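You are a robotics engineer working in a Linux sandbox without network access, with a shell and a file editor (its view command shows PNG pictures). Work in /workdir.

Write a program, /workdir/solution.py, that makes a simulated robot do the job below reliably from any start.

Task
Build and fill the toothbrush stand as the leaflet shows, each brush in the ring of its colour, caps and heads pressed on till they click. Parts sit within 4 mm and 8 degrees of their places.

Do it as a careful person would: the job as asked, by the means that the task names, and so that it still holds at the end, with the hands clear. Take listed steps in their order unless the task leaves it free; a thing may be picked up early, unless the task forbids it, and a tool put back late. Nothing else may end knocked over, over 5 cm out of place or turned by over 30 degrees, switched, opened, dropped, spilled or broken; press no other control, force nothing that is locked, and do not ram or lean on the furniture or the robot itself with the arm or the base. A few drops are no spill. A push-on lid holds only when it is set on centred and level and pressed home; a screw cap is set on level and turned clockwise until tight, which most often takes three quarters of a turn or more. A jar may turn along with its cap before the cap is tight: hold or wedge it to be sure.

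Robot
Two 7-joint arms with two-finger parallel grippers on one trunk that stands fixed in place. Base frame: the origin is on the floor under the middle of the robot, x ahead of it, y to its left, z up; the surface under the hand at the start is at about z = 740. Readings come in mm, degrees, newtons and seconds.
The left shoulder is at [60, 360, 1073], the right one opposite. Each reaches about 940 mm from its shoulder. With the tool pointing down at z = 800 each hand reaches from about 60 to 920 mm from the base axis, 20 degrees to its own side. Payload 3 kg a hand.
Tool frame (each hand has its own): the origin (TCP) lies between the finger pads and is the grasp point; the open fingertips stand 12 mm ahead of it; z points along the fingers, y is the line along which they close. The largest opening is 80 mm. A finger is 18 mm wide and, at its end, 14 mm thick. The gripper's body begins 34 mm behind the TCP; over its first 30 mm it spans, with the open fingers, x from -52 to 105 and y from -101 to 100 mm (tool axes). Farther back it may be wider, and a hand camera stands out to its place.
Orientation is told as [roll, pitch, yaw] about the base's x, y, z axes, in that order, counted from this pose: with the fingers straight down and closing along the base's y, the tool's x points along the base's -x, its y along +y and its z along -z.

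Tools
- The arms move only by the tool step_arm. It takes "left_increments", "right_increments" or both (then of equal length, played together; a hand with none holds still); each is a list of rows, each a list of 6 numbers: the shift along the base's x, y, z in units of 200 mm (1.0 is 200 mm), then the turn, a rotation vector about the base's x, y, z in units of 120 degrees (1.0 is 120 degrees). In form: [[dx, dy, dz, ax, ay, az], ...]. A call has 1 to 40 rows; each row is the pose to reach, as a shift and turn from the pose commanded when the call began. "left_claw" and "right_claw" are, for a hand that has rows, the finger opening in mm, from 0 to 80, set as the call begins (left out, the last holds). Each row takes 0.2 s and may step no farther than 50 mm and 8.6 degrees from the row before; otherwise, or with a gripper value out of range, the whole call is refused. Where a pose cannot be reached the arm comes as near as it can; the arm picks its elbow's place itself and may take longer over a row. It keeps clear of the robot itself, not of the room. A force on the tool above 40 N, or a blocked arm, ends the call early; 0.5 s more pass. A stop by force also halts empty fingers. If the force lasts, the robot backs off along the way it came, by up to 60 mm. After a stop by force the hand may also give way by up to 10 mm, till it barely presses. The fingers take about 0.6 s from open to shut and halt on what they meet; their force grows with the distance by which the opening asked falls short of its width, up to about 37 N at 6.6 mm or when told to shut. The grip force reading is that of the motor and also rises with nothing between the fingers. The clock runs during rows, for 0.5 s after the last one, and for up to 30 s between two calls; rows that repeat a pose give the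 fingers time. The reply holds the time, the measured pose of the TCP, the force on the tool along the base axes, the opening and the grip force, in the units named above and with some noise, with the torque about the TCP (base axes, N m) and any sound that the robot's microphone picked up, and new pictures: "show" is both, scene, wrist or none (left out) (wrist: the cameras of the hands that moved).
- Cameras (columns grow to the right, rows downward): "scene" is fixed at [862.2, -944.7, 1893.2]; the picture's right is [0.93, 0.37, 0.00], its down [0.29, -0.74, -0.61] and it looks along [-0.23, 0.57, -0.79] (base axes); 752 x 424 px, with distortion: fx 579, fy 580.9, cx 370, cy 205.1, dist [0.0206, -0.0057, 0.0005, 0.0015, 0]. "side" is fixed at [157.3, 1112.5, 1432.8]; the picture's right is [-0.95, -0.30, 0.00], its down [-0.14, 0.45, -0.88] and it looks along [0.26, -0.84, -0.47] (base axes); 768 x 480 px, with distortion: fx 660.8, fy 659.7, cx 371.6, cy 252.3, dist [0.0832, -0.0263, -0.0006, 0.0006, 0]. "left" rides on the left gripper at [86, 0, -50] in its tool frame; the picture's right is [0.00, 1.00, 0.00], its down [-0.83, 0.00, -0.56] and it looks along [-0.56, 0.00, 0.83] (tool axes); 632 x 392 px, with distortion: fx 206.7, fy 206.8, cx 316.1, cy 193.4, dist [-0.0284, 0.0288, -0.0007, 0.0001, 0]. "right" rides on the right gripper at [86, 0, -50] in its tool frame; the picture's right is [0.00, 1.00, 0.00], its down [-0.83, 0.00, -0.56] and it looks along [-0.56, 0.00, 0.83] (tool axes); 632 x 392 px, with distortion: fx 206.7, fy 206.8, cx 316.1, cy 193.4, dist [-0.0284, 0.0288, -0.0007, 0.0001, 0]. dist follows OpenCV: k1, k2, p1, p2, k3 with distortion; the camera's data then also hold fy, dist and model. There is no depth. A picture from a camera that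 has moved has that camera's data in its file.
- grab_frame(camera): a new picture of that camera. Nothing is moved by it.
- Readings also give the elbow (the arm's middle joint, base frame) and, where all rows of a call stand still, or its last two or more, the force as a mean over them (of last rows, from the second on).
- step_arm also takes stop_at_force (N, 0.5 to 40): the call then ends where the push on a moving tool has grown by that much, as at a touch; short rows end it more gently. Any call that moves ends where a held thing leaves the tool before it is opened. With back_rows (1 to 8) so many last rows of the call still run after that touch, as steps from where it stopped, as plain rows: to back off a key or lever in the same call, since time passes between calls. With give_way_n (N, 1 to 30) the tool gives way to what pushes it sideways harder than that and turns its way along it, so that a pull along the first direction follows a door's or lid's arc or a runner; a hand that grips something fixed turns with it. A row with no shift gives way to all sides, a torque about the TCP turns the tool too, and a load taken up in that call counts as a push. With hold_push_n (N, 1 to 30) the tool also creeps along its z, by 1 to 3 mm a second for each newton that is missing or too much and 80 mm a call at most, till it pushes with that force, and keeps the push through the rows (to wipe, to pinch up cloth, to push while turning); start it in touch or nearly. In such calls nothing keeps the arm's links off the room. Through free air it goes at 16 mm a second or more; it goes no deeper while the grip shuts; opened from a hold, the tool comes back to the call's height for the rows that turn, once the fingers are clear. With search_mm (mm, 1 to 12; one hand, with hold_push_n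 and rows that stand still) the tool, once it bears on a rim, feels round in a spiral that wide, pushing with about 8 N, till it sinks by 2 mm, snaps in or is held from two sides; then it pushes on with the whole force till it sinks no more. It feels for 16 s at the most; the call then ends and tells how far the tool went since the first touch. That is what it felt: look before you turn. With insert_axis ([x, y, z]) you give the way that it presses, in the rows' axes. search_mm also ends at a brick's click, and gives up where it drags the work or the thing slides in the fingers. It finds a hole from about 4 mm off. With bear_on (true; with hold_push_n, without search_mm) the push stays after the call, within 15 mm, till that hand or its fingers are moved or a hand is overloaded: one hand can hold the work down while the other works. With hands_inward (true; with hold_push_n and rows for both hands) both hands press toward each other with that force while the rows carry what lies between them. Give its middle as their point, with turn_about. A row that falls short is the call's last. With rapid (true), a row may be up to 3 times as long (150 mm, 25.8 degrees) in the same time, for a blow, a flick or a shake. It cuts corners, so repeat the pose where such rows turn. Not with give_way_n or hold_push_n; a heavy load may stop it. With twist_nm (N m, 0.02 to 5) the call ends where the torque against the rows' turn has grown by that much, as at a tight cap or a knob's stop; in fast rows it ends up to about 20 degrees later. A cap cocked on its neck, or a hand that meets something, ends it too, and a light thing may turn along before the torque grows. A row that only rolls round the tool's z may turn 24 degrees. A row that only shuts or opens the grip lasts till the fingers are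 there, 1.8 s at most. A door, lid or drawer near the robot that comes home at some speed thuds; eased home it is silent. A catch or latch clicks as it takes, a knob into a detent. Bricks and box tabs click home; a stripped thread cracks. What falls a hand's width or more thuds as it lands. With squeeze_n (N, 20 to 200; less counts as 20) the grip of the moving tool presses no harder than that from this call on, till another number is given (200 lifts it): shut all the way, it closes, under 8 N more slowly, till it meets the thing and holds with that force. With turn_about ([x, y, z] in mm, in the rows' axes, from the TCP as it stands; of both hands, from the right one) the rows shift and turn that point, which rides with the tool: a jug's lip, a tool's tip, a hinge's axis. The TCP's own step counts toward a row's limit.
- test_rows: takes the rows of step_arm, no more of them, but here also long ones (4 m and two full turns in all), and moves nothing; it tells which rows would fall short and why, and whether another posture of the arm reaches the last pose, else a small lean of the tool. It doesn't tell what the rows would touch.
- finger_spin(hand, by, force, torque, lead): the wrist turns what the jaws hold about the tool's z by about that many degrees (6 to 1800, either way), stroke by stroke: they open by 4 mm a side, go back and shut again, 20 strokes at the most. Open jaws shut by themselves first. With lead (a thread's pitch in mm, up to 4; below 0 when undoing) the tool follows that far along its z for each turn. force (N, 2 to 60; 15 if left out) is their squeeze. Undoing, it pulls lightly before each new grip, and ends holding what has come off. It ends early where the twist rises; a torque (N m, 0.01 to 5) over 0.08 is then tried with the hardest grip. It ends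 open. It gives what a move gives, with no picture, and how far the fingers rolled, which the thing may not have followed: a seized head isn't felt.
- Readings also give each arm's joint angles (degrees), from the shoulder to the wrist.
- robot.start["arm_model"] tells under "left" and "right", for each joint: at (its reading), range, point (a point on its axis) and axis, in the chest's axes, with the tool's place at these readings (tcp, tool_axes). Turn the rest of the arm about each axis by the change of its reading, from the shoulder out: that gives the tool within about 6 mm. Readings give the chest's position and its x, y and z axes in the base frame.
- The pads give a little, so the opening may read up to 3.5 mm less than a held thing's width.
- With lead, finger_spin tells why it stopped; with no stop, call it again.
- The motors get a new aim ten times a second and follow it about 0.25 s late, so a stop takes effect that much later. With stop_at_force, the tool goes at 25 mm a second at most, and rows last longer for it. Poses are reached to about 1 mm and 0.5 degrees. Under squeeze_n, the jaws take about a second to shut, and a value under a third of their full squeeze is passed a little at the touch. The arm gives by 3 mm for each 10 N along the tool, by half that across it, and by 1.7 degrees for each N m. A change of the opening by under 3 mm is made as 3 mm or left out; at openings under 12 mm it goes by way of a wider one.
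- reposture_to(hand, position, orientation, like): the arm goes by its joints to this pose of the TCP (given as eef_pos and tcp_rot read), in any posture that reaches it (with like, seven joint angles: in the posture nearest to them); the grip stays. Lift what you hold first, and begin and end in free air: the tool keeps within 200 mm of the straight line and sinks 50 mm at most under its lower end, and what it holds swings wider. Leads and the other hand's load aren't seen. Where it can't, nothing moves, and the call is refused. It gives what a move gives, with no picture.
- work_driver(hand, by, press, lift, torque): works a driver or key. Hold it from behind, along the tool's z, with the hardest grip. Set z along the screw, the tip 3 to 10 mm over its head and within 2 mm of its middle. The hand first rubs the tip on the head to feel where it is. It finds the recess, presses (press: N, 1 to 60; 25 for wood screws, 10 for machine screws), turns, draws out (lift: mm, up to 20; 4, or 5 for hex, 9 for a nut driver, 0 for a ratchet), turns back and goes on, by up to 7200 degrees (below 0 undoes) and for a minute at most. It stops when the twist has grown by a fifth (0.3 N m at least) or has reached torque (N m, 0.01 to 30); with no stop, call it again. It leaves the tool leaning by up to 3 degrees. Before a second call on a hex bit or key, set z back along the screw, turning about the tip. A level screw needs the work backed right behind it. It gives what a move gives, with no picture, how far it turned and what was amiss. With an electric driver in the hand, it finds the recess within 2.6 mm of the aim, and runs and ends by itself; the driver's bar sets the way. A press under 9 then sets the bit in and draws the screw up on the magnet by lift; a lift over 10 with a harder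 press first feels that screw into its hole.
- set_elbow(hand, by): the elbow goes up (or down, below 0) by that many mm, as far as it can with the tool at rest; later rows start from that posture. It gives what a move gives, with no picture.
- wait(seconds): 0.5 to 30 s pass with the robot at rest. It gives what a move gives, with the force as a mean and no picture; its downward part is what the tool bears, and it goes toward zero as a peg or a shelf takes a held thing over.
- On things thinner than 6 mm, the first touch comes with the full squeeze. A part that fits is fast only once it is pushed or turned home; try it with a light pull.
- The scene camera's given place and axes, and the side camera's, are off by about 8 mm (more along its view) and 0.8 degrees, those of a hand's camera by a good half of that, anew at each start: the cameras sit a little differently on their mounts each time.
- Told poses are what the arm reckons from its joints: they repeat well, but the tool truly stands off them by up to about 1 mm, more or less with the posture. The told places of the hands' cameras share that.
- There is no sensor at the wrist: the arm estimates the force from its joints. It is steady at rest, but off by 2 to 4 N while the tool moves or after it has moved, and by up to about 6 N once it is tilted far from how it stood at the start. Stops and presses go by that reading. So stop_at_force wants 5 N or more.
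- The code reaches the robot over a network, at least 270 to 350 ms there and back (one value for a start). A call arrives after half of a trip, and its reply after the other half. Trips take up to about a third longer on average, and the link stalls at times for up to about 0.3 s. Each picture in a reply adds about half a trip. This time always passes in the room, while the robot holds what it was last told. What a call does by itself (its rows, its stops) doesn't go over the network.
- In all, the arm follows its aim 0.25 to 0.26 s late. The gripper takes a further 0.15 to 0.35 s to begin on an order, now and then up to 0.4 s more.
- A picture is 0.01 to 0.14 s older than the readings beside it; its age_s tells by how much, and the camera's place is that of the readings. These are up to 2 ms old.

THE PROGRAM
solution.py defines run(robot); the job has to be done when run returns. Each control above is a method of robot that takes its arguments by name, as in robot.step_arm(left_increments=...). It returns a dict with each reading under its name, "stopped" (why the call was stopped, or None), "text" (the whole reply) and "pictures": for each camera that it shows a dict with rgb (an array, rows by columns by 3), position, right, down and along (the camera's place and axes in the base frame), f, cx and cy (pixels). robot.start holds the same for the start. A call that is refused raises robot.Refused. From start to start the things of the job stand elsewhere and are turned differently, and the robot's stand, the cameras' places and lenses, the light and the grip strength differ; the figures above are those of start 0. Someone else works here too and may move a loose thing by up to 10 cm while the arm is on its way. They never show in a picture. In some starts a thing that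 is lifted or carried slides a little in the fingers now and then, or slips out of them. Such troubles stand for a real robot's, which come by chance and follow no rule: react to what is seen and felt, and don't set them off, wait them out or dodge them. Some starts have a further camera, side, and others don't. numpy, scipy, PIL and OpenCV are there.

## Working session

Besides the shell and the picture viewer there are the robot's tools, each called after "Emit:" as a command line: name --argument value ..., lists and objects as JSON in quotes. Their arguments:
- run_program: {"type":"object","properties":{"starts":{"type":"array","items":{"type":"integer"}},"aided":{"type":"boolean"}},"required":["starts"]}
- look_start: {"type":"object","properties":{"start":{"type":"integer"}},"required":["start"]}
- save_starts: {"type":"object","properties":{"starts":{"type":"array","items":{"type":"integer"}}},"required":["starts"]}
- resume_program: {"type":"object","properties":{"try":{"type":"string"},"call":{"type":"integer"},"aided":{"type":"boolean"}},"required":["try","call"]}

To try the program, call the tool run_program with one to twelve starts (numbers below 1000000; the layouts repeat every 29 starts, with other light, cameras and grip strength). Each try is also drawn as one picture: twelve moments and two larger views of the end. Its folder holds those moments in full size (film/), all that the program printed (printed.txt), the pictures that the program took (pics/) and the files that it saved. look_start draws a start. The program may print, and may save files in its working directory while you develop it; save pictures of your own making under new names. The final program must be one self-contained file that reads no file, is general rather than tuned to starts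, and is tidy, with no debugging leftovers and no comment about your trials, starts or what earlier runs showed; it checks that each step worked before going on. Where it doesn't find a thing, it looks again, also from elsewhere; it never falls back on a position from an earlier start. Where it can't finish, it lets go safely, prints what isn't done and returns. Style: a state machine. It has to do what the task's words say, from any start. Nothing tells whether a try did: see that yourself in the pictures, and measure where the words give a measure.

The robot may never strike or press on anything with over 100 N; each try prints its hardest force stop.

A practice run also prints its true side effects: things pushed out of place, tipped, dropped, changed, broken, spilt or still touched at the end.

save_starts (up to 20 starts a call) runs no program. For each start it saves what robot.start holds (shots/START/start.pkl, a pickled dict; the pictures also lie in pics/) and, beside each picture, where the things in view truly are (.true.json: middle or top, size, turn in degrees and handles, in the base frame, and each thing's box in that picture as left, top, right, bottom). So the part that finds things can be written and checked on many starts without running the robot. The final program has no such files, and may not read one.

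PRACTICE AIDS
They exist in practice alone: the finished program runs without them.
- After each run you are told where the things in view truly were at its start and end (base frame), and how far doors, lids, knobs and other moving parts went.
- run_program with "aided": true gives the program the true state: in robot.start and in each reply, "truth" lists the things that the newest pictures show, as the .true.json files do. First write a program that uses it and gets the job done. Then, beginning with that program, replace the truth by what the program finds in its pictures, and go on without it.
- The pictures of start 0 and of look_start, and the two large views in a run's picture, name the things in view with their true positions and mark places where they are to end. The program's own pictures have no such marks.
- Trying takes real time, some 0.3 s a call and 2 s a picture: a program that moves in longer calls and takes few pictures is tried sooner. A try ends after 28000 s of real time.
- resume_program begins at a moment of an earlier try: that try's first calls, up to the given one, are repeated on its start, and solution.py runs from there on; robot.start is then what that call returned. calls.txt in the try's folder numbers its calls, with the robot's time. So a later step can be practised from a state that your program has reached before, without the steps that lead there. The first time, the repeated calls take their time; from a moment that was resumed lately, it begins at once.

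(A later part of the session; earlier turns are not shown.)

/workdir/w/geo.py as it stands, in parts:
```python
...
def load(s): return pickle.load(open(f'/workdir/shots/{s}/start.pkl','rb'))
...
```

```bash
cd /workdir/w; sed -n 300,580p p/60_job.py; cat tail.py; cat build.py; cat dev.py; cat ed.py; cat f.sh; cat s2.py
```

```text
        if self.lost[0].kind in HANDLING:
            return self.examine if self.seek(230, LEAD) else self.scan
        if not self.seek(160, SURE):
            return self.scan
        thing = self.lost.pop(0)
        if thing.group in self.unseen:
            self.admit(thing.group)
        return self.next_step

    def scan(self):
        """Looks for a lost thing on the whole table."""
        self.views = self.look_over_table()
        self.seek(2000, 0.1)
        return self.find

    def examine(self):
        """Looks closely at a part from all round, to see how it stands or lies."""
        part = self.lost[0]
        self.views = self.look_at(part, 200, 4)
        if not self.seek(50, SURE):
            return self.find if self.tries % 2 == 0 else self.scan
        if part.height is None:
            orient(self.views, part, self.scene)
        self.lost.pop(0)
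        return self.next_step

    # ------------------------------------------------------ states: doing a step

    def next_step(self):
        """Ticks off a part that is in its seat and goes on with what is most urgent."""
        if self.giving_up:
            return self.finish
        if self.lost:
            return self.find
        if self.arm.part:
            return self.carry
        for part in self.spare_parts():
            if part in self.clicked or (self.in_seat(part) and not HANDLING[part.kind].clicks):
                part.join(self.base.group)
                part.height, self.placed[self.step] = TABLE + self.step.place[2], part
                break
        step = next((step for step in STEPS if step not in self.placed), None)
        if step is None:
            return self.inspect
        if step != self.step:
            self.step, self.tries, self.setbacks = step, 0, []
        return self.plan

    def plan(self):
        """Picks the part, the arm and the grip for the present step."""
        self.count_try()
        self.arm.raise_elbow()
        for thing in self.base.group:
            thing.level()

        def cost(way):
            yaw = heading(way.part.pose * way.grip.pose)
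            return way.cost + 8 * sum(arm is way.arm and abs(wrap(yaw - tried)) < 25 for arm, tried in self.setbacks)

        ways = sorted(ways_to_seat(self.arms, self.spare_parts(), self.seat(), self.obstacles, self.table), key=cost)
        for way in ways:
            pick, place = way.part.pose * way.grip.pose, way.end.pose * way.grip.pose
            self.use(way.arm)
            over = [tool.raised(max(pick.p[2], place.p[2]) + 100 - tool.p[2]) for tool in (pick, place)]
            if self.arm.can_follow(self.arm.route(over[0], self.obstacles) + [pick] + over + [place]):
                self.way, self.part = way, way.part
                return self.approach
        if length(self.arm.pose.p - self.arm.home.p) < 20:
            raise GiveUp
        self.go(self.arm.home)
        return self.plan

    def approach(self):
        """Comes down over the part, measuring it on the way."""
        part, self.views = self.part, []
        for gap in (60, 8):
            tool = part.pose * self.way.grip.pose
            goal = tool.raised(self.headroom(tool) + gap)
            self.views.append(self.arm.move(goal, look=True) if self.views else self.go(goal, True, self.way.opening))
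            if not self.track(self.views, part):
                self.lost.append(part)
            self.notice_moves()
            if self.lost:
                return self.next_step
        return self.grasp

    def grasp(self):
        """Lowers the fingers round the part, shuts them and measures how it sits between them."""
        arm, part, over = self.arm, self.part, self.arm.pose
        tool = part.pose * self.way.grip.pose
        arm.move(Pose((*tool.p[:2], over.p[2] - 4), tool.R))
        arm.feel(tool, 10, 3.5)
        if not arm.stopped:
            self.views.append(arm.look())
            if self.track(self.views[-1:], part) and self.track(self.views, part):
                view = arm.grip(0, look=True)
                if abs(arm.opening - self.way.grip.width) < 5:
                    adjust([view], {part: (0.1, 2, 0.03, 0.3, 0.05, 1)}, self.scene, frame=arm.pose)
                    self.scene.remove(part)
                    part.join([])
                    arm.hold(part)
                    self.misses = self.slides = 0
                    return self.lower if self.clicks and self.in_seat(part, self.entry - 3) else self.carry
                arm.grip(self.way.opening)
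        self.setbacks.append((arm, heading(tool)))
        self.lost.append(part)
        arm.move(Pose((*arm.pose.p[:2], over.p[2] + 40), over.R))
        return self.next_step

    def carry(self):
        if self.way.to_seat and crowding(self.tool_for(0), self.way.opening, self.obstacles) == np.inf:
            return self.set_down
        self.views = [self.go(self.tool_for(self.entry + 40), look=True)]
        if self.way.to_seat:
            return self.align
        self.arm.move(self.tool_for(14))
        return self.lower

    def align(self):
        """Brings the part down towards its counterpart, measuring both on the way."""
        arm = self.arm
        for gap in (24, 9):
            if not self.track_stand():
                return self.next_step
            self.views.append(arm.move(self.tool_for(self.entry + gap), look=True))
            pose = self.slides < 3 and shifted_in_hand(self.views[-2:], self.scene, self.misses > 0)
            if pose:
                self.part.pose, arm.in_hand = pose, arm.pose.inverse() * pose
                self.slides += 1
                return self.carry
        return self.insert if self.track_stand() else self.next_step

    def insert(self):
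        """Brings the part to rest just over the way in, as often as it takes to be exact."""
        arm, goal, error = self.arm, self.tool_for(self.entry + 2), np.zeros(3)
        for allowed in (0.35, 0.4, 0.45, 0.55, 0.7):
            aim = goal.shifted(error / 2)
            arm.call([aim.shifted((2.5, 2.5, 5))] + [aim.raised(height) for height in (4, 3, 2, 1, 0)])
            error = (self.part.pose.p - self.target().p) * (1, 1, 0)
            if length(error) < allowed:
                break
        return self.lower

    def lower(self):
        """Lowers the part till it bears on something, and a little harder if it sticks on its way in."""
        arm = self.arm
        arm.feel(arm.pose.raised(-self.height() - (7 if self.way.to_seat else 13)), 8, 1.2 if self.entry < 30 else 2.0)
        if not self.way.to_seat:
            return self.release
        if self.clicks:
            return self.press if self.height() < self.entry - 2.5 else self.missed
        if 2.5 < self.height() < self.entry - 0.8:
            arm.feel(arm.pose.raised(-self.height() - 9), 15, 1.2)
        return self.release if self.height() < min(self.entry, 10) - 3.5 else self.missed

    def missed(self):
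        """The part stands on a rim: by turns it is measured anew and feels for the way in."""
        arm, height = self.arm, self.height()
        self.misses, self.slides = self.misses + 1, 0
        if self.misses > MOST_MISSES:
            return self.set_down
        if self.misses % 2 == 0:
            arm.call([arm.pose] * 3, hold_push_n=10, search_mm=3, insert_axis=[0, 0, -1])
            if self.height() < height - 1.8:
                return self.lower
        self.views = [arm.move(arm.pose.raised(self.entry + 40 - self.height()), look=True, step=15)]
        return self.align

    def press(self):
        """Presses a cap or a head on till it clicks."""
        for force in (26, 33):
            if not self.arm.heard_click:
                self.arm.feel(self.arm.pose.raised(-self.height() - 14), force, 1.0)
        return self.release if self.arm.heard_click else self.missed

    def set_down(self):
        """Chooses a bare place for the held part, so that it can be taken anew."""
        arm, part = self.arm, self.part
        self.count_try()
        arm.move(arm.pose.raised(np.clip(self.entry + 40 - self.height(), 0, 120)), step=15)
        grip = Grip(arm.in_hand.inverse(), self.way.grip.width, 0)
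        ends = [end._replace(cost=rank / 2) for rank, place in enumerate(free_spots(part, [arm], self.obstacles, self.table))
                for end in spot_ends(part, place, self.obstacles, self.table)]
        for way in best(transfers([arm], part, [grip], ends, self.obstacles), count=40):
            if arm.can_follow(arm.route(way.end.pose * grip.pose, self.obstacles)):
                self.way = way
                return self.carry
        raise GiveUp

    def release(self):
        arm, part, target = self.arm, self.part, self.target()
        arm.unload()
        if self.clicks:
            self.clicked.add(part)
        arm.grip(self.way.opening)
        part.pose, part.height = target, None
        self.scene.append(part)
        return self.verify

    def verify(self):
        """Draws the hand off the part and checks where the part has stayed."""
        arm, part = self.arm, self.part
        over = arm.pose.raised(self.headroom(arm.pose))
        self.views = [arm.move(over.raised(gap), look=True, step=15) for gap in (6, 50)]
        self.notice_moves()
        if not self.way.to_seat:
            self.lost.insert(0, part)
            return self.finish if self.giving_up else self.examine
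        self.track_stand()
        part.pose = self.target()
        if part not in self.clicked and not self.track(self.views, part, ASKEW):
            self.lost.append(part)
        return self.next_step

    def inspect(self):
        """Looks round the finished stand and takes up again any step whose part has left it."""
        self.inspections += 1
        self.views = self.look_at(self.base, 330, 3)
        if self.track_stand():
            for step, part in list(self.placed.items()):
                if part not in self.clicked and quality(self.views, part, self.scene)[1] > 40 \
                        and coverage(self.views, part, self.scene) < 0.2:
                    del self.placed[step]
                    self.step, self.tries = step, 0
                    self.lost.append(part)
        return self.next_step if self.lost and self.inspections < 3 else self.finish

    # ----------------------------------------------------------- states: trouble

    def slipped(self):
        """The part has fallen out of the fingers."""
        part = self.part
        part.pose, part.height = upright(*part.centre[:2], TABLE, part.pose.yaw), None
        self.scene.append(part)
        self.lost.insert(0, part)
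        self.arm.move(self.arm.pose.raised(60), claw=self.way.opening)
        self.robot.wait(seconds=3)
        return self.next_step

    def back_off(self):
        """The arm was held up: it rises and tries again."""
        arm = self.arm
        self.setbacks.append((arm, heading(arm.pose)))
        with contextlib.suppress(Blocked, self.robot.Refused):
            arm.move(arm.pose.raised(40))
            arm.raise_elbow()
        self.count_try()
        if not self.calibrated:
            return self.refine if self.base in self.scene else self.survey
        return self.set_down if arm.part else self.next_step

    def give_up(self):
        """Sets down what the hand holds, or failing that lowers it on to whatever is under it."""
        arm, first = self.arm, not self.giving_up
        self.giving_up, self.tries = True, 0
        if arm.part and first:
            return self.set_down
        if arm.part:
            with contextlib.suppress(Slipped, Blocked, self.robot.Refused):
                arm.feel(arm.pose.raised(TABLE - 5 - arm.part.points[:, 2].min()), 8, 4.0)
                arm.grip(self.way.opening)
                arm.move(arm.pose.raised(120))
        return self.finish

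    def finish(self):
        """Takes the hand away and tells what is not done."""
        try:
            self.go(self.arm.home)
        except (Slipped, Blocked, self.robot.Refused):
            print('A hand could not be taken back to its place.')
        missing = [str(Thing(step.kind, Pose(), step.colour)) for step in STEPS if step not in self.placed]
        print(f'Not done: {", ".join(missing)}.' if missing else 'The stand is built and filled.')


def run(robot):
    Job(robot).run()


# ======================= development wrapper
import pickle as _pk, time as _tm, traceback as _tb
np.set_printoptions(suppress=True, linewidth=200, precision=1)
_LOG = []; _G = dict(n=0, t=0, job=None, truth=[], views=[])
def _log(*a):
    with open('log.txt', 'a') as f: print(*a, file=f)
def _ps(P): return f'{P.p} y{P.yaw:.1f} l{P.lean:.1f}'
def _snap(j):
    return [(t.kind, t.colour, t.pose.p.copy(), t.pose.R.copy()) for t in j.scene]
_call = Arm.call
def _c(self, poses, look=False, claw=None, **o):
    goal = poses[-1]
    try: r = _call(self, poses, look, claw, **o)
    except Slipped:
        _log('   SLIPPED', self.pose.p, self.opening, self.stopped); raise
    _log(f"   #{_G['n']} t{r['t']:.0f} {self.name[0]} n{len(poses)} {self.pose.p} h{heading(self.pose):.0f}/{180-self.pose.lean:.0f} e{self.pose.p-goal.p} {length(to_vector(self.pose.R@goal.R.T)):.1f} F{r[self.name+'_wrist_force']} w{self.opening} q3:{self.joints[2]:.0f}",
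         o or '', r.get('heard') or '', (self.stopped or '')[15:(260 if 'search_mm' in o else 75)], 'LOOK' if look else '')
    if look:
        v = r['view']; v.n = _G['n']; v.rec = dict(n=_G['n'], hand=self.name, pic={k: x for k, x in r['pictures'][self.name].items() if k != 'rgb'}, p=self.pose.p, R=self.pose.R, w=self.opening, state=_G.get('state'), truth=r.get('truth'),
            mount=self.lens.mount.copy(), hue=self.lens.hue, scene=_snap(_G['job']), q=r[self.name + '_joint angles'], load=[(t.kind, t.colour, t.pose.p.copy(), t.pose.R.copy()) for t in v.load])
        _G['views'].append(v.rec)
    return r
Arm.call = _c
_cf = Arm.can_follow
def _cf2(self, goals):
    r = _cf(self, goals)
    if not r: _log('   cannot follow', self.name, goals[-1].p, round(heading(goals[-1])), _G['last'].get('text', '')[:300].replace('\n', ' | '))
    return r
Arm.can_follow = _cf2
_adjust = adjust
def adjust(views, freedoms, scene, *a, **k):
    old = {t: t.pose for t in freedoms}
    _adjust(views, freedoms, scene, *a, **k)
    if k.get('calibrate'): _log('  calib', [(x.name, np.round(x.lens.mount, 2).tolist()) for x in _G['job'].arms])
    elif not _G.get('quiet'):
        for t in freedoms:
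            q = quality(views, t, scene); ax = views[-1].tool.R
            _log(f'  fit {t} v{len(views)} d(tool){np.round((t.pose.p-old[t].p)@ax,2).tolist()} r{to_vector(t.pose.R@old[t].R.T)@ax} -> {_ps(t.pose)} q{q[0]:.2f}/{q[1]} c{coverage(views,t,scene):.2f}')
_search = search
def search(views, thing, *a, **k):
    q = _G.get('quiet'); _G['quiet'] = True; t0 = _tm.process_time()
    try: r = _search(views, thing, *a, **k)
    finally: _G['quiet'] = q
    _log(f'  search {thing} {r[0]:.2f} {_ps(r[1])} {_tm.process_time()-t0:.1f}s'); return r
def _quiet(f, tell):
    def g(*a, **k):
        q = _G.get('quiet'); _G['quiet'] = True; t0 = _tm.process_time()
        try: r = f(*a, **k)
        finally: _G['quiet'] = q
        tell(r, *a); return r
    return g
def _tell_shift(r, views, *a):
    if r:
        l = views[-1].load[0].pose; ax = stance(heading(views[-1].tool)); _log(f'  SHIFT {(r.p-l.p)@ax} r{to_vector(r.R@l.R.T)@ax}'); print(f"shift #{_G['n']} {views[-1].load[0].kind}", end='; ')
shifted_in_hand = _quiet(shifted_in_hand, _tell_shift)
locate = _quiet(locate, lambda r, v, t, *a: _log(f'  locate {t} {r[0]:.2f} {_ps(r[1])}'))
orient = _quiet(orient, lambda r, v, t, S: _log(f'  orient {t} {_ps(t.pose)} centre {t.centre} axis {np.round(t.pose.R[:,2],2).tolist()} b{belief(v,t,S):.2f}'))
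_STATES = [n for n, f in vars(Job).items() if callable(f) and n not in ('run', '__init__') and f.__code__.co_firstlineno >= Job.survey.__code__.co_firstlineno and f.__code__.co_argcount == 1]
def _wrap(name, f):
    def g(self):
        _G['state'] = name
        extra = ''
        if name == 'approach': w = self.way; extra = f'{w.part} {w.arm.name} cost {w.cost:.1f} spin {w.end.spin} end {w.end.pose.p} tilt {180-(w.part.pose*w.grip.pose).lean:.0f}>{180-(w.end.pose*w.grip.pose).lean:.0f}'
        if name in ('press', 'release', 'missed', 'lower'): extra = f'height {self.height():.1f} err(tool) {(self.part.pose.p-self.target().p)@stance(heading(self.arm.pose))} heard {self.arm.heard_click}'
        if name in ('find', 'examine'): extra = f'{self.lost[0]} {_ps(self.lost[0].pose)}'
        if name == 'insert': extra = f'target {_ps(self.target())}'
        _log(f"== {name} #{_G['n']} {self.step and (self.step.kind, self.step.colour, self.step.place[0])} {extra}")
        if name in ('missed', 'find', 'scan', 'slipped', 'back_off', 'give_up', 'set_down') or (name == 'plan' and self.tries): print(name, f"#{_G['n']}", self.step and self.step.kind, extra[:12], end='; ')
        if name in ('plan', 'find', 'slipped', 'inspect', 'carry'): _save(self, name)
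        return f(self)
    g.__name__ = name
    return g
def _save(j, name):
    import io, os
    class P(_pk.Pickler):
        def persistent_id(s, o):
            if o is j.robot: return 'robot'
            if isinstance(o, View): return 'view'
            if isinstance(o, type) and o.__name__ in globals() and o.__module__ == Job.__module__: return 'class:' + o.__name__
    os.makedirs('states', exist_ok=True)
    with open(f"states/{_G['n']:04d}_{name}.pkl", 'wb') as f: P(f).dump(vars(j))
def _load(path, robot):
    class U(_pk.Unpickler):
        def persistent_load(s, i): return robot if i == 'robot' else None if i == 'view' else globals()[i[6:]]
    return U(open(path, 'rb')).load()
for _n in _STATES: setattr(Job, _n, _wrap(_n, getattr(Job, _n)))
class _Robot:
    def __init__(s, r): s._r = r
    def __getattr__(s, k):
        f = getattr(s._r, k)
        if k in ('start', 'Refused'): return f
        def g(**kw):
            _G['n'] += 1
            try: _G['last'] = r = f(**kw)
            except s._r.Refused as e: _log('   REFUSED', k, e); raise
            return r
        return g
def run(robot):
    t0 = _tm.process_time(); robot = _Robot(robot)
    if RESUME:
        j = Job.__new__(Job); j.__dict__.update(_load(RESUME, robot)); j.views = []
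        _G['n'] = int(RESUME.split('/')[-1][:4]); j.survey = getattr(j, RESUME.split('/')[-1][5:-4])
        for a in j.arms: a.read(robot.start)
    else: j = Job(robot)
    _G['job'] = j
    try: j.run()
    except Exception: _log(_tb.format_exc()); print(_tb.format_exc()[-600:])
    finally:
        _pk.dump(_G['views'], open('views.pkl', 'wb')); print(f"| placed {len(j.placed)} calls {_G['n']} cpu {_tm.process_time()-t0:.0f}")
import glob,sys
s=''.join(open(f).read() for f in sorted(glob.glob('/workdir/w/p/*.py')))
if 'final' not in sys.argv:
    r=[a for a in sys.argv[1:] if a.endswith('.pkl')]
    s+=open('/workdir/w/tail.py').read()+f'\nRESUME = {r[0] if r else None!r}\n'
    for a in sys.argv[1:]:
        if a.endswith('.py'): s+=open(a).read()
compile(s,'solution.py','exec'); open('/workdir/solution.py','w').write(s); print(len(s.splitlines()),'lines')
import glob, pickle, sys, time
for _f in sorted(glob.glob('/workdir/w/p/*.py')): exec(compile(open(_f).read(),_f,'exec'))
np.set_printoptions(suppress=True,linewidth=200,precision=2)
def rpy(r): return Rotation.from_euler('xyz',r,degrees=True).as_matrix()@np.diag([-1.,1,-1])
def lenses(M=None):
    L={h:Lens() for h in('left','right')}
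    for h in M or (): L[h].mount=M[h].copy()
    return L
def mkview(d,mounts): return View(d['pic'],Pose(d['pos'],rpy(d['rot'])),d.get('w',80),mounts[d['hand']])
KN={'bamboo base':'base','brush shelf':'shelf','pin cap':'cap','rinsing cup':'cup','sand timer':'timer','side board':'board','toothpaste dispenser':'dispenser'}
def from_truth(T,fixtures=True):
    S=[]
    for t in T:
        n=t['name']; col='white'
        if n in KN: k=KN[n]
        else: col,_,k=n.split()
        S.append(Thing(k,upright(t['centre'][0],t['centre'][1],t['foot_top_z'][0],t['yaw']),col))
    if fixtures:
        B=[t for t in S if t.kind=='board']
        if len(B)==2: S.append(Thing('holder',upright(*(B[0].pose.p+B[1].pose.p)[:2]/2,740,B[0].pose.yaw)))
        for t in [t for t in S if t.kind=='shelf']: S.append(Thing('rest',upright(*t.pose.p[:2],740,t.pose.yaw)))
        H={t.colour:t for t in S if t.kind=='handle'}
        if len(H)==4:
            d=H['blue'].pose.p-H['green'].pose.p; yaw=np.degrees(np.arctan2(d[1],d[0])); c=np.mean([t.pose.p for t in H.values()],0)
            P=upright(c[0],c[1],740,yaw)*Pose((0,-20,0)); S=[t for t in S if t.kind!='head']; S.append(Thing('rack',P))
            for x,col in zip((-75,-25,25,75),('blue','pink','orange','green')): S.append(Thing('head',P*Pose((x,-29,6)),col))
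    return S
def overlay(view,things,scene,f=3,crop=None,gain=1.25):
    im=np.clip(view.image*gain*(0.6+0.4*view.usable[...,None]),0,255).astype(np.uint8)
    im=cv2.resize(im,None,fx=f,fy=f,interpolation=cv2.INTER_CUBIC)
    for t in things:
        e=Edges(view,t,scene)
        if not len(e.points): continue
        for u,ok in zip(e.placed()[1],e.matched()):
            c=tuple(int(v) for v in np.round((u+.5)*f-.5)); cv2.circle(im,c,1,(0,255,0) if ok else (255,0,0),-1)
    if crop is not None: im=im[max(0,int(crop[1]*f)):int(crop[3]*f),max(0,int(crop[0]*f)):int(crop[2]*f)]
    return im
def save(n,rgb): cv2.imwrite(n,rgb[:,:,::-1])
def tile(ims,cols):
    h=max(i.shape[0] for i in ims); w=max(i.shape[1] for i in ims)
    ims=[np.pad(i,((0,h-i.shape[0]),(0,w-i.shape[1]),(0,0))) for i in ims]
    while len(ims)%cols: ims.append(ims[0]*0)
    return np.vstack([np.hstack(ims[i:i+cols]) for i in range(0,len(ims),cols)])
def run_data(s):
    D=pickle.load(open(f'/workdir/runs/008_start{s}/D.pkl','rb')); T={}
    for d in D:
        if d['tag']=='survey':
            for t in d['truth']: T[(t['name'],tuple(t['centre']))]=t
    return D,list(T.values())
def things_of(rows):
    return [Thing(k,Pose(p,R),c) for k,c,p,R in rows]
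def load_run(name):
    import os
    d=glob.glob(f'/workdir/runs/{name}*')[0]; R=pickle.load(open(d+'/views.pkl','rb')); out={}
    F=sorted((f for f in glob.glob(d+'/pics/*.png') if '/000_' not in f),key=lambda f:int(os.path.basename(f).split('_')[0]))
    import json
    J=[json.load(open(f[:-4]+'.json')) for f in F]; i=0
    for r in R:
        for k in range(i,len(F)):
            if np.abs(np.array(J[k]['position'])-np.array(r['pic']['position'])).max()<0.06: i=k+1; r['file']=F[k]; out[r['n']]=r; break
    return out
def rview(r,lens=None):
    if lens is None: lens=Lens(); lens.mount=r['mount'].copy(); lens.hue=r['hue']
    f=r['file']
    pic=dict(r['pic'],rgb=cv2.imread(f)[:,:,::-1].copy()); L=things_of(r['load'])
    return View(pic,Pose(r['p'],r['R']),r['w'],lens,L[0] if L else None)
def zoom(view,things,scene,at,half=(70,50),f=4):
    u=view.project(np.asarray(at,float)); u=np.clip(u,half,view.size-np.array(half))
    return overlay(view,things,scene,f,(u[0]-half[0],u[1]-half[1],u[0]+half[0],u[1]+half[1]))
def sub(f,a,b):
    f='/workdir/w/p/'+f.removesuffix('.py')+'.py'; s=open(f).read(); assert s.count(a)==1,(f,s.count(a),a); open(f,'w').write(s.replace(a,b))
def method(f,name,text):
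    import re
    f='/workdir/w/p/'+f.removesuffix('.py')+'.py'; s=open(f).read()
    m=re.search(r'^( *)def '+name+r'\(.*?(?=^\1(?:def |@|class |# ---)|^(?:def |class |@|# ---|[A-Z_]+ ?[=,])|\Z)',s,re.S|re.M); assert m,name
    old=m.group(0); tail=old[len(old.rstrip('\n')):]
    open(f,'w').write(s[:m.start()]+text.strip('\n')+tail+s[m.end():])
f () 
{ 
    awk -v a="$2" -v b="$3" '{ if (match($0,/#[0-9]+/)) n=substr($0,RSTART+1,RLENGTH-1)+0; if (n>=a && n<=b) print }' runs/$1/log.txt | cut -c1-${4:-200}
}
from dev import *
R=load_run(sys.argv[1]); ims=[]
for a in sys.argv[2:]:
    k,ns=a.split(':')
    for n in map(int,ns.split(',')):
        r=R[n]; v=rview(r); S=things_of(r['scene'])
        t=min([t for t in S+v.load if t.kind==k],key=lambda t:length(t.centre-v.tool.p))
        u=v.project(t.points); c=(u.min(0)+u.max(0))/2; h=max(30,(u.max(0)-u.min(0)).max()/2+8); f=200/h
        M=np.array([[f,0,200-f*c[0]],[0,f,200-f*c[1]]]); im=cv2.warpAffine(np.clip(v.image*1.35,0,255),M,(400,400),flags=cv2.INTER_CUBIC).clip(0,255).astype(np.uint8)
        e=Edges(v,t,S)
        if len(e.points):
          for p,ok in zip(e.placed()[1],e.matched()): cv2.circle(im,tuple(int(x) for x in np.round(M@np.r_[p,1])),1,(0,255,0) if ok else (255,0,0),-1)
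        cv2.putText(im,f"{n}",(4,14),0,.5,(255,255,0)); ims.append(im)
save('a.png',tile(ims,4))
```

```bash
cd /workdir; . w/f.sh; f 018_start144 318 352 230; cd w; python3 s2.py 018_start144 timer:332,334,337,339,346,349,351
```

```text
   #318 t820 r n8 [493.   95.2 803.8] h24/7 e[-0.3 -0.   0.4] 0.4 F[-2.1, -0.4, 0.6] w66.9 q3:0 {'stop_at_force': 10}   
   #319 t821 r n1 [492.9  95.1 803.7] h24/7 e[-0.1 -0.1 -0.1] 0.0 F[-2.0, -0.5, 0.6] w66.9 q3:0    LOOK
  fit cup v1 d(tool)[-0.48, 0.17, -0.09] r[ 0. -0.  0.] -> [493.7  95.6 740.2] y4.0 l0.0 q0.53/125 c0.96
  fit cup v3 d(tool)[0.39, -0.04, -0.15] r[ 0.  0. -0.] -> [493.3  95.4 740.1] y4.0 l0.0 q0.52/375 c0.96
   #320 t823 r n2 [492.9  95.2 803.7] h24/7 e[0.  0.1 0. ] 0.0 F[-2.1, -0.4, 0.6] w45.2 q3:0    LOOK
  fit cup v1 d(tool)[-0.04, 0.11, -0.01] r[ 0. -0. -0.] -> [493.3  95.5 740.1] y4.0 l0.0 q0.33/83 c0.97
== carry #320 ('cup', 'white', 96) 
   #321 t828 r n18 [ 658.9 -131.6  870.6] h27/7 e[-0.1  0.   0. ] 0.0 F[-3.5, -1.0, 0.2] w45.2 q3:0    LOOK
== align #321 ('cup', 'white', 96) 
  fit base v1 d(tool)[-0.45, -0.2, 0.07] r[-0.   0.  -0.1] -> [683.7 -31.6 740. ] y-82.8 l0.0 q0.84/168 c0.92
  fit shelf v1 d(tool)[0.16, -0.05, 0.09] r[-0.  -0.  -0.1] -> [724.1 -26.3 805.9] y-83.0 l0.0 q0.92/96 c0.97
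   #322 t830 r n2 [ 660.  -132.   854.6] h27/7 e[ 0.4 -0.4  0. ] 0.1 F[-0.6, 1.8, 0.5] w45.2 q3:0    LOOK
  fit base v2 d(tool)[0.03, 0.17, -0.1] r[ 0.  0. -0.] -> [683.6 -31.4 740.1] y-82.8 l0.0 q0.83/332 c0.92
  fit shelf v2 d(tool)[0.02, -0.13, 0.02] r[-0. -0.  0.] -> [724.1 -26.2 805.9] y-83.0 l0.0 q0.96/163 c0.93
   #323 t832 r n2 [ 658.8 -131.   839.5] h28/7 e[-0.8  0.5 -0.2] 0.3 F[-0.5, -0.4, 1.3] w45.2 q3:0    LOOK
  fit base v3 d(tool)[0.01, 0.15, 0.03] r[0. 0. 0.] -> [683.5 -31.3 740.1] y-82.8 l0.0 q0.86/448 c0.92
  fit shelf v3 d(tool)[0.0, -0.14, -0.06] r[-0. -0. -0.] -> [724.1 -26.2 806. ] y-83.0 l0.0 q0.97/199 c0.91
== insert #323 ('cup', 'white', 96) target [ 659.8 -131.   758.1] y7.2 l0.0
   #324 t836 r n6 [ 659.5 -131.   833.2] h27/7 e[0.  0.3 0.5] 0.1 F[-1.3, -1.2, 0.2] w45.2 q3:0    
   #325 t838 r n6 [ 659.8 -131.6  832.5] h27/7 e[ 0.3 -0.4 -0.2] 0.1 F[-0.9, -1.1, -0.6] w45.2 q3:0    
   #326 t840 r n6 [ 659.7 -131.5  833. ] h27/7 e[ 0.1 -0.   0.3] 0.2 F[-1.0, -2.0, -0.5] w45.2 q3:0    
== lower #326 ('cup', 'white', 96) height 11.3 err(tool) [ -0.2  -0.2 -11.3] heard False
   #327 t844 r n16 [ 660.4 -131.3  822. ] h27/7 e[0.7 0.2 7.3] 0.1 F[-1.5, -0.4, 0.4] w45.2 q3:0 {'stop_at_force': 8}  15 (right hand): the force on the tool changed by as much as 
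== release #327 ('cup', 'white', 96) height 0.3 err(tool) [-0.9 -0.4 -0.3] heard False
   #328 t846 r n2 [ 660.4 -131.3  822. ] h27/7 e[0. 0. 0.] 0.0 F[-1.4, -0.4, 0.3] w67.3 q3:0    
== verify #328 ('cup', 'white', 96) 
   #329 t847 r n3 [ 659.8 -131.4  849.1] h27/7 e[-0.6 -0.1 -0.5] 0.0 F[0.2, -1.4, -0.1] w67.3 q3:0    LOOK
   #330 t849 r n4 [ 660.3 -131.7  893.9] h27/7 e[-0.1 -0.4  0.3] 0.0 F[-2.9, 1.0, -0.9] w67.3 q3:0    LOOK
  fit base v2 d(tool)[-0.09, -0.03, 0.08] r[ 0.  0. -0.] -> [683.6 -31.3 740. ] y-82.8 l0.0 q0.97/174 c0.89
  fit shelf v2 d(tool)[0.51, 0.27, -0.34] r[ 0. -0. -0.] -> [723.5 -26.2 806.2] y-83.0 l0.0 q0.90/340 c0.82
  fit cup v2 d(tool)[0.13, 0.06, -0.89] r[ 0.1 -0.2 -0. ] -> [ 659.7 -131.1  758.9] y7.2 l0.2 q0.93/249 c0.98
== next_step #330 ('cup', 'white', 96) 
== inspect #330 ('cup', 'white', 96) 
   #332 t854 r n18 [ 700.2  -43.7 1002. ] h120/20 e[-0.2  0.5 -0.3] 0.3 F[0.3, -0.9, -1.0] w80.2 q3:10    LOOK
   #334 t859 r n14 [ 707.9  -24.7 1002.7] h-160/20 e[ 0.4 -0.1  0.4] 0.2 F[-2.0, -0.5, 0.7] w80.2 q3:29    LOOK
   cannot follow right [ 689.4  -14.1 1002.3] -80 right hand would fall short: row 3, 4 (row 3: the arm is stretched; short by 1.0 mm and 20.0 degrees; another posture of the arm reaches the last pose)
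   #337 t865 r n24 [631.9 -81.1 989.7] h40/5 e[ 0.1 -0.2 -0. ] 0.3 F[-1.8, 0.0, 0.0] w80.2 q3:6    LOOK
  fit base v3 d(tool)[0.13, -0.43, 0.34] r[-0. -0. -0.] -> [683.7 -31.7 739.7] y-82.8 l0.0 q0.96/262 c0.81
  fit shelf v3 d(tool)[-0.14, 0.07, 0.01] r[-0.  -0.   0.1] -> [723.8 -26.5 805.8] y-83.0 l0.0 q0.91/598 c0.90
== next_step #337 ('timer', 'white', 28) 
== find #337 ('timer', 'white', 28) timer [651.5 -64.  747.7] y27.2 l0.0
   #339 t870 r n9 [ 648.5  -76.8 1011.5] h80/20 e[-0.6  0.8  0.4] 0.2 F[0.0, -3.3, 1.2] w80.2 q3:9    LOOK
   #341 t874 r n14 [ 665.   -69.3 1010.9] h160/20 e[ 0.5 -0.6 -0.2] 0.2 F[-1.7, -2.0, -0.6] w80.2 q3:18    LOOK
   #343 t880 r n22 [ 640.9  -59.6 1010.1] h-5/20 e[ 0.2  0.5 -0.9] 0.3 F[-1.6, -0.4, 0.7] w80.2 q3:-0    
   #344 t882 r n5 [ 637.7  -60.1 1011.7] h-20/20 e[-0.8 -0.8  0.6] 0.3 F[-3.7, -1.3, -1.9] w80.2 q3:-2    LOOK
  search timer 0.00 [  0.   0. 740.] y0.0 l0.0 0.3s
  search timer 0.00 [  0.   0. 758.] y0.0 l0.0 0.3s
  search timer 0.00 [  0.    0.  751.8] y0.0 l90.0 0.2s
  search timer 0.00 [  0.    0.  769.8] y0.0 l90.0 0.3s
  search timer 0.00 [  0.   0. 808.] y0.0 l180.0 0.2s
  search timer 0.00 [  0.   0. 826.] y0.0 l180.0 0.2s
  locate timer 0.55 [650.  -63.4 747.9] y-82.8 l0.8
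== examine #344 ('timer', 'white', 28) timer [650.  -63.4 747.9] y-82.8 l0.8
   #346 t886 r n6 [636.2 -57.9 894.5] h-20/5 e[ 0.7  0.2 -0.1] 0.2 F[-0.9, -0.5, -1.4] w80.2 q3:-4    LOOK
   #348 t894 r n24 [635.7 -58.3 934.1] h145/19 e[-0.4 -0.  -0.4] 0.3 F[-0.7, -1.8, -1.2] w80.2 q3:12    
   #349 t895 r n5 [635.9 -58.  895.4] h160/20 e[-0.1  0.3  0.7] 0.2 F[-2.5, -2.5, 0.0] w80.2 q3:12    LOOK
   #351 t901 r n19 [ 625.5 -106.7  884.8] h60/12 e[-0.1 -0.3 -0. ] 0.3 F[-4.1, 0.1, -0.4] w80.2 q3:11    LOOK
  search timer 0.58 [651.4 -63.4 747.8] y0.9 l0.8 0.3s
  search timer 0.03 [634.8 -81.9 763. ] y-0.4 l3.2 0.3s
  search timer 0.00 [  0.    0.  751.8] y0.0 l90.0 0.1s
  search timer 0.02 [665.6 -58.4 770.4] y-148.3 l89.4 0.3s
  search timer 0.01 [635.3 -76.2 808.2] y-25.1 l178.9 0.3s
  search timer 0.04 [630.8 -58.  822.9] y-95.9 l176.9 0.2s
  locate timer 0.63 [651.2 -63.7 748. ] y-82.8 l0.6
  orient timer [651.3 -63.6 747.9] y-82.8 l0.7 centre [651.  -63.8 776.8] axis [-0.01, -0.01, 1.0] b0.61
== next_step #351 ('timer', 'white', 28) 
== inspect #351 ('timer', 'white', 28) 
```

View /workdir/w/a.png

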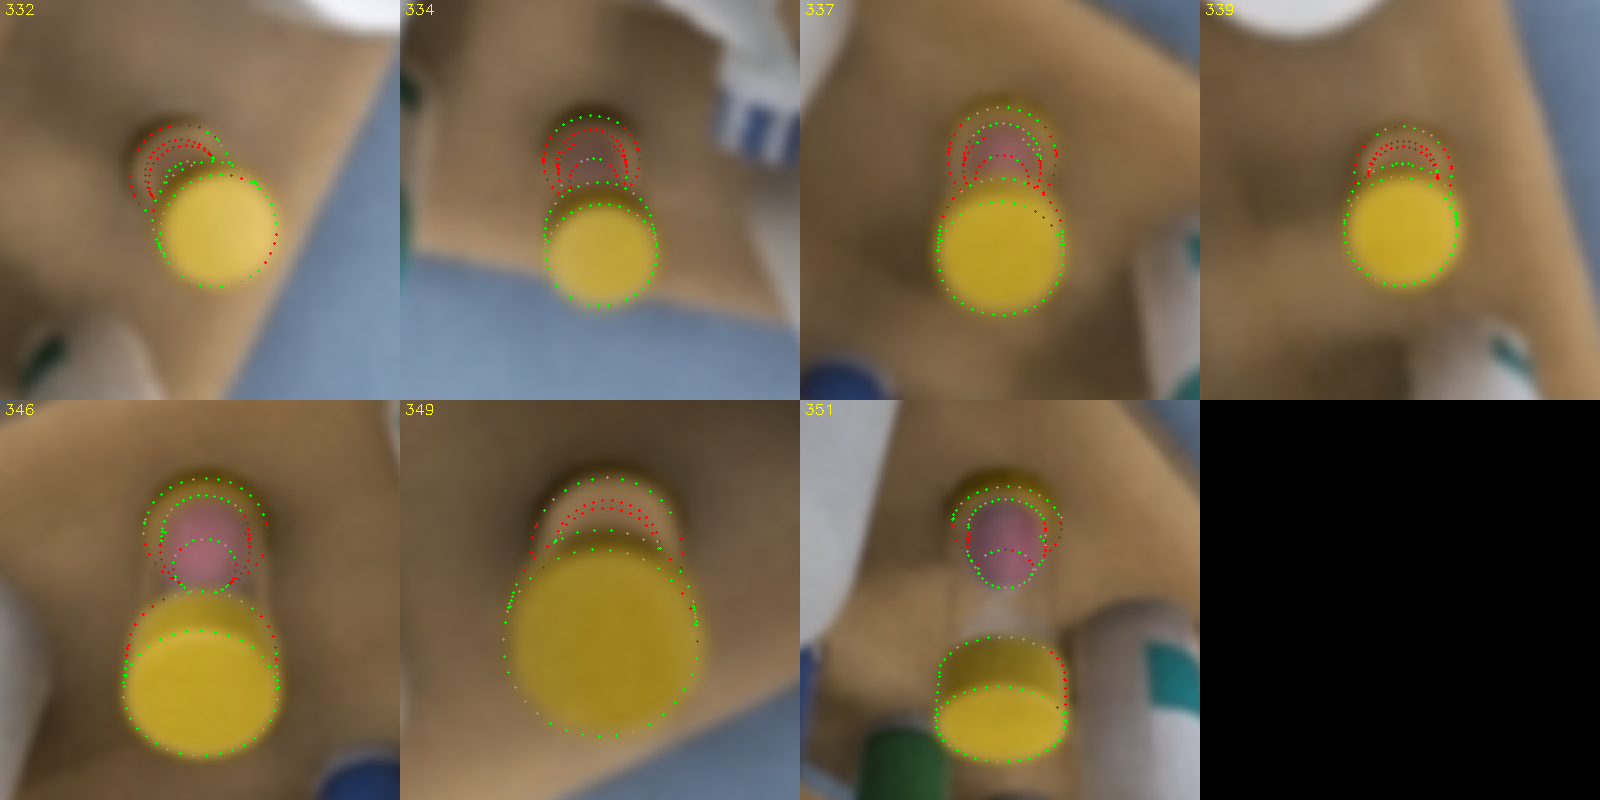

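```bash
cd /workdir; for d in runs/01[5-8]_*; do echo -n "$d: "; grep -o '#[0-9]* t[0-9]* [lr] .* q3:-\?[0-9]*' $d/log.txt | awk '{for(i=1;i<=NF;i++) if($i~/^q3:/){q=substr($i,4)+0; if(q>50||q<-50) printf "%s%s:%d ", $1,$3,q}}' | cut -c1-260; echo; done; cd w; cat lay2.py | head -30; ls /workdir/w/*.pkl; python3 - <<'E'
import pickle,glob
s=pickle.load(open(sorted(glob.glob('/workdir/shots/*/start.pkl'))[0],'rb'))
print(s['arm_model']['left']['range'], s['arm_model']['right']['range'], s['arm_model']['left']['at'])
E
```

```text
runs/015_start101: #23l:-55 #28r:-52 #29l:-55 #328r:-52 #329r:-53 #330r:-63 #331r:-63 #332r:-63 #346r:-57 #366l:-59 

runs/015_start107: 
runs/016_start24: 
runs/017_start122: #133l:-58 

runs/017_start123: #26r:-51 

runs/017_start135: 
runs/017_start136: #131r:65 #132r:65 #133r:64 #134r:62 #135r:62 #136r:62 #137r:62 #138r:58 #139r:58 #140r:61 #141r:64 

runs/017_start140: 
runs/017_start144: 
runs/018_start123: #26r:-51 

runs/018_start135: #34l:-56 #71l:-128 #72l:-128 #73l:-129 #74l:-130 #75l:-130 #76l:-129 #77l:-89 #78l:-92 #80l:-92 #82l:-102 #83l:-107 #84l:-109 #85l:-109 #86l:-107 #87l:-103 #90l:-146 #92l:-125 #94l:-135 #96l:-140 #105l:-130 #106l:-134 #107l:-134 #108l:-136 #109l:-136 #110l:-13

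runs/018_start136: #90l:51 #91l:57 #94l:54 #95l:108 #96l:101 #97l:60 #107l:53 #138l:60 #139l:69 #140l:93 #141l:127 #142l:117 #151l:112 #153l:83 #155l:121 #158l:130 #160l:124 #162l:109 #164l:127 #165l:128 #168l:128 #170l:130 #172l:122 #175l:131 #177l:136 #179l:137 #181l:130 #182l

runs/018_start140: #192r:62 #193r:61 #194r:60 #195r:59 #196r:58 #197r:59 #198r:59 #199r:51 #200r:51 #201r:56 #202r:61 

runs/018_start144: 
from t10 import *
ims=[]
for s in map(int,sys.argv[1:]):
    arms,S,table=setup(s); im=np.full((520,760,3),255,np.uint8)
    P=lambda p:np.round(np.c_[380-p[:,1]*.5,520-p[:,0]*.5+10]).astype(np.int32)
    for t in S:
        for so in t.solids: cv2.polylines(im,[cv2.convexHull(P(t.pose.apply(so.creases[0])))],True,tuple(int(c) for c in RGB[so.paint]*.8),1)
        if t.kind in('base','shelf'): cv2.putText(im,f'{t.kind} {t.pose.p[0]:.0f},{t.pose.p[1]:.0f} y{t.pose.yaw:.0f}',tuple(P(t.pose.p[None])[0]-(60,50)),0,.45,(200,0,0))
    for a in arms: cv2.circle(im,tuple(P(a.shoulder[None])[0]),5,(0,0,255),-1)
    cv2.putText(im,str(s),(5,20),0,.7,(0,0,0)); ims.append(im)
save('a.png',tile(ims,2))
/workdir/w/c8.pkl
/workdir/w/det100.pkl
/workdir/w/det101.pkl
/workdir/w/det102.pkl
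/workdir/w/det103.pkl
/workdir/w/det104.pkl
/workdir/w/det105.pkl
/workdir/w/det106.pkl
/workdir/w/det107.pkl
/workdir/w/det108.pkl
/workdir/w/det109.pkl
/workdir/w/det110.pkl
/workdir/w/det111.pkl
/workdir/w/m100.pkl
/workdir/w/shapes.pkl
/workdir/w/x8.pkl
[[-164.0, 164.0], [-99.0, 99.0], [-164.0, 164.0], [6.0, 174.0], [-164.0, 164.0], [-33.0, 179.0], [-209.0, 119.0]] [[-164.0, 164.0], [-99.0, 99.0], [-164.0, 164.0], [6.0, 174.0], [-164.0, 164.0], [-33.0, 179.0], [-209.0, 119.0]] [18.8, 18.02, 4.65, 104.49, -1.7, 57.66, 24.07]grep: runs/016_start24/log.txt: No such file or directory
```

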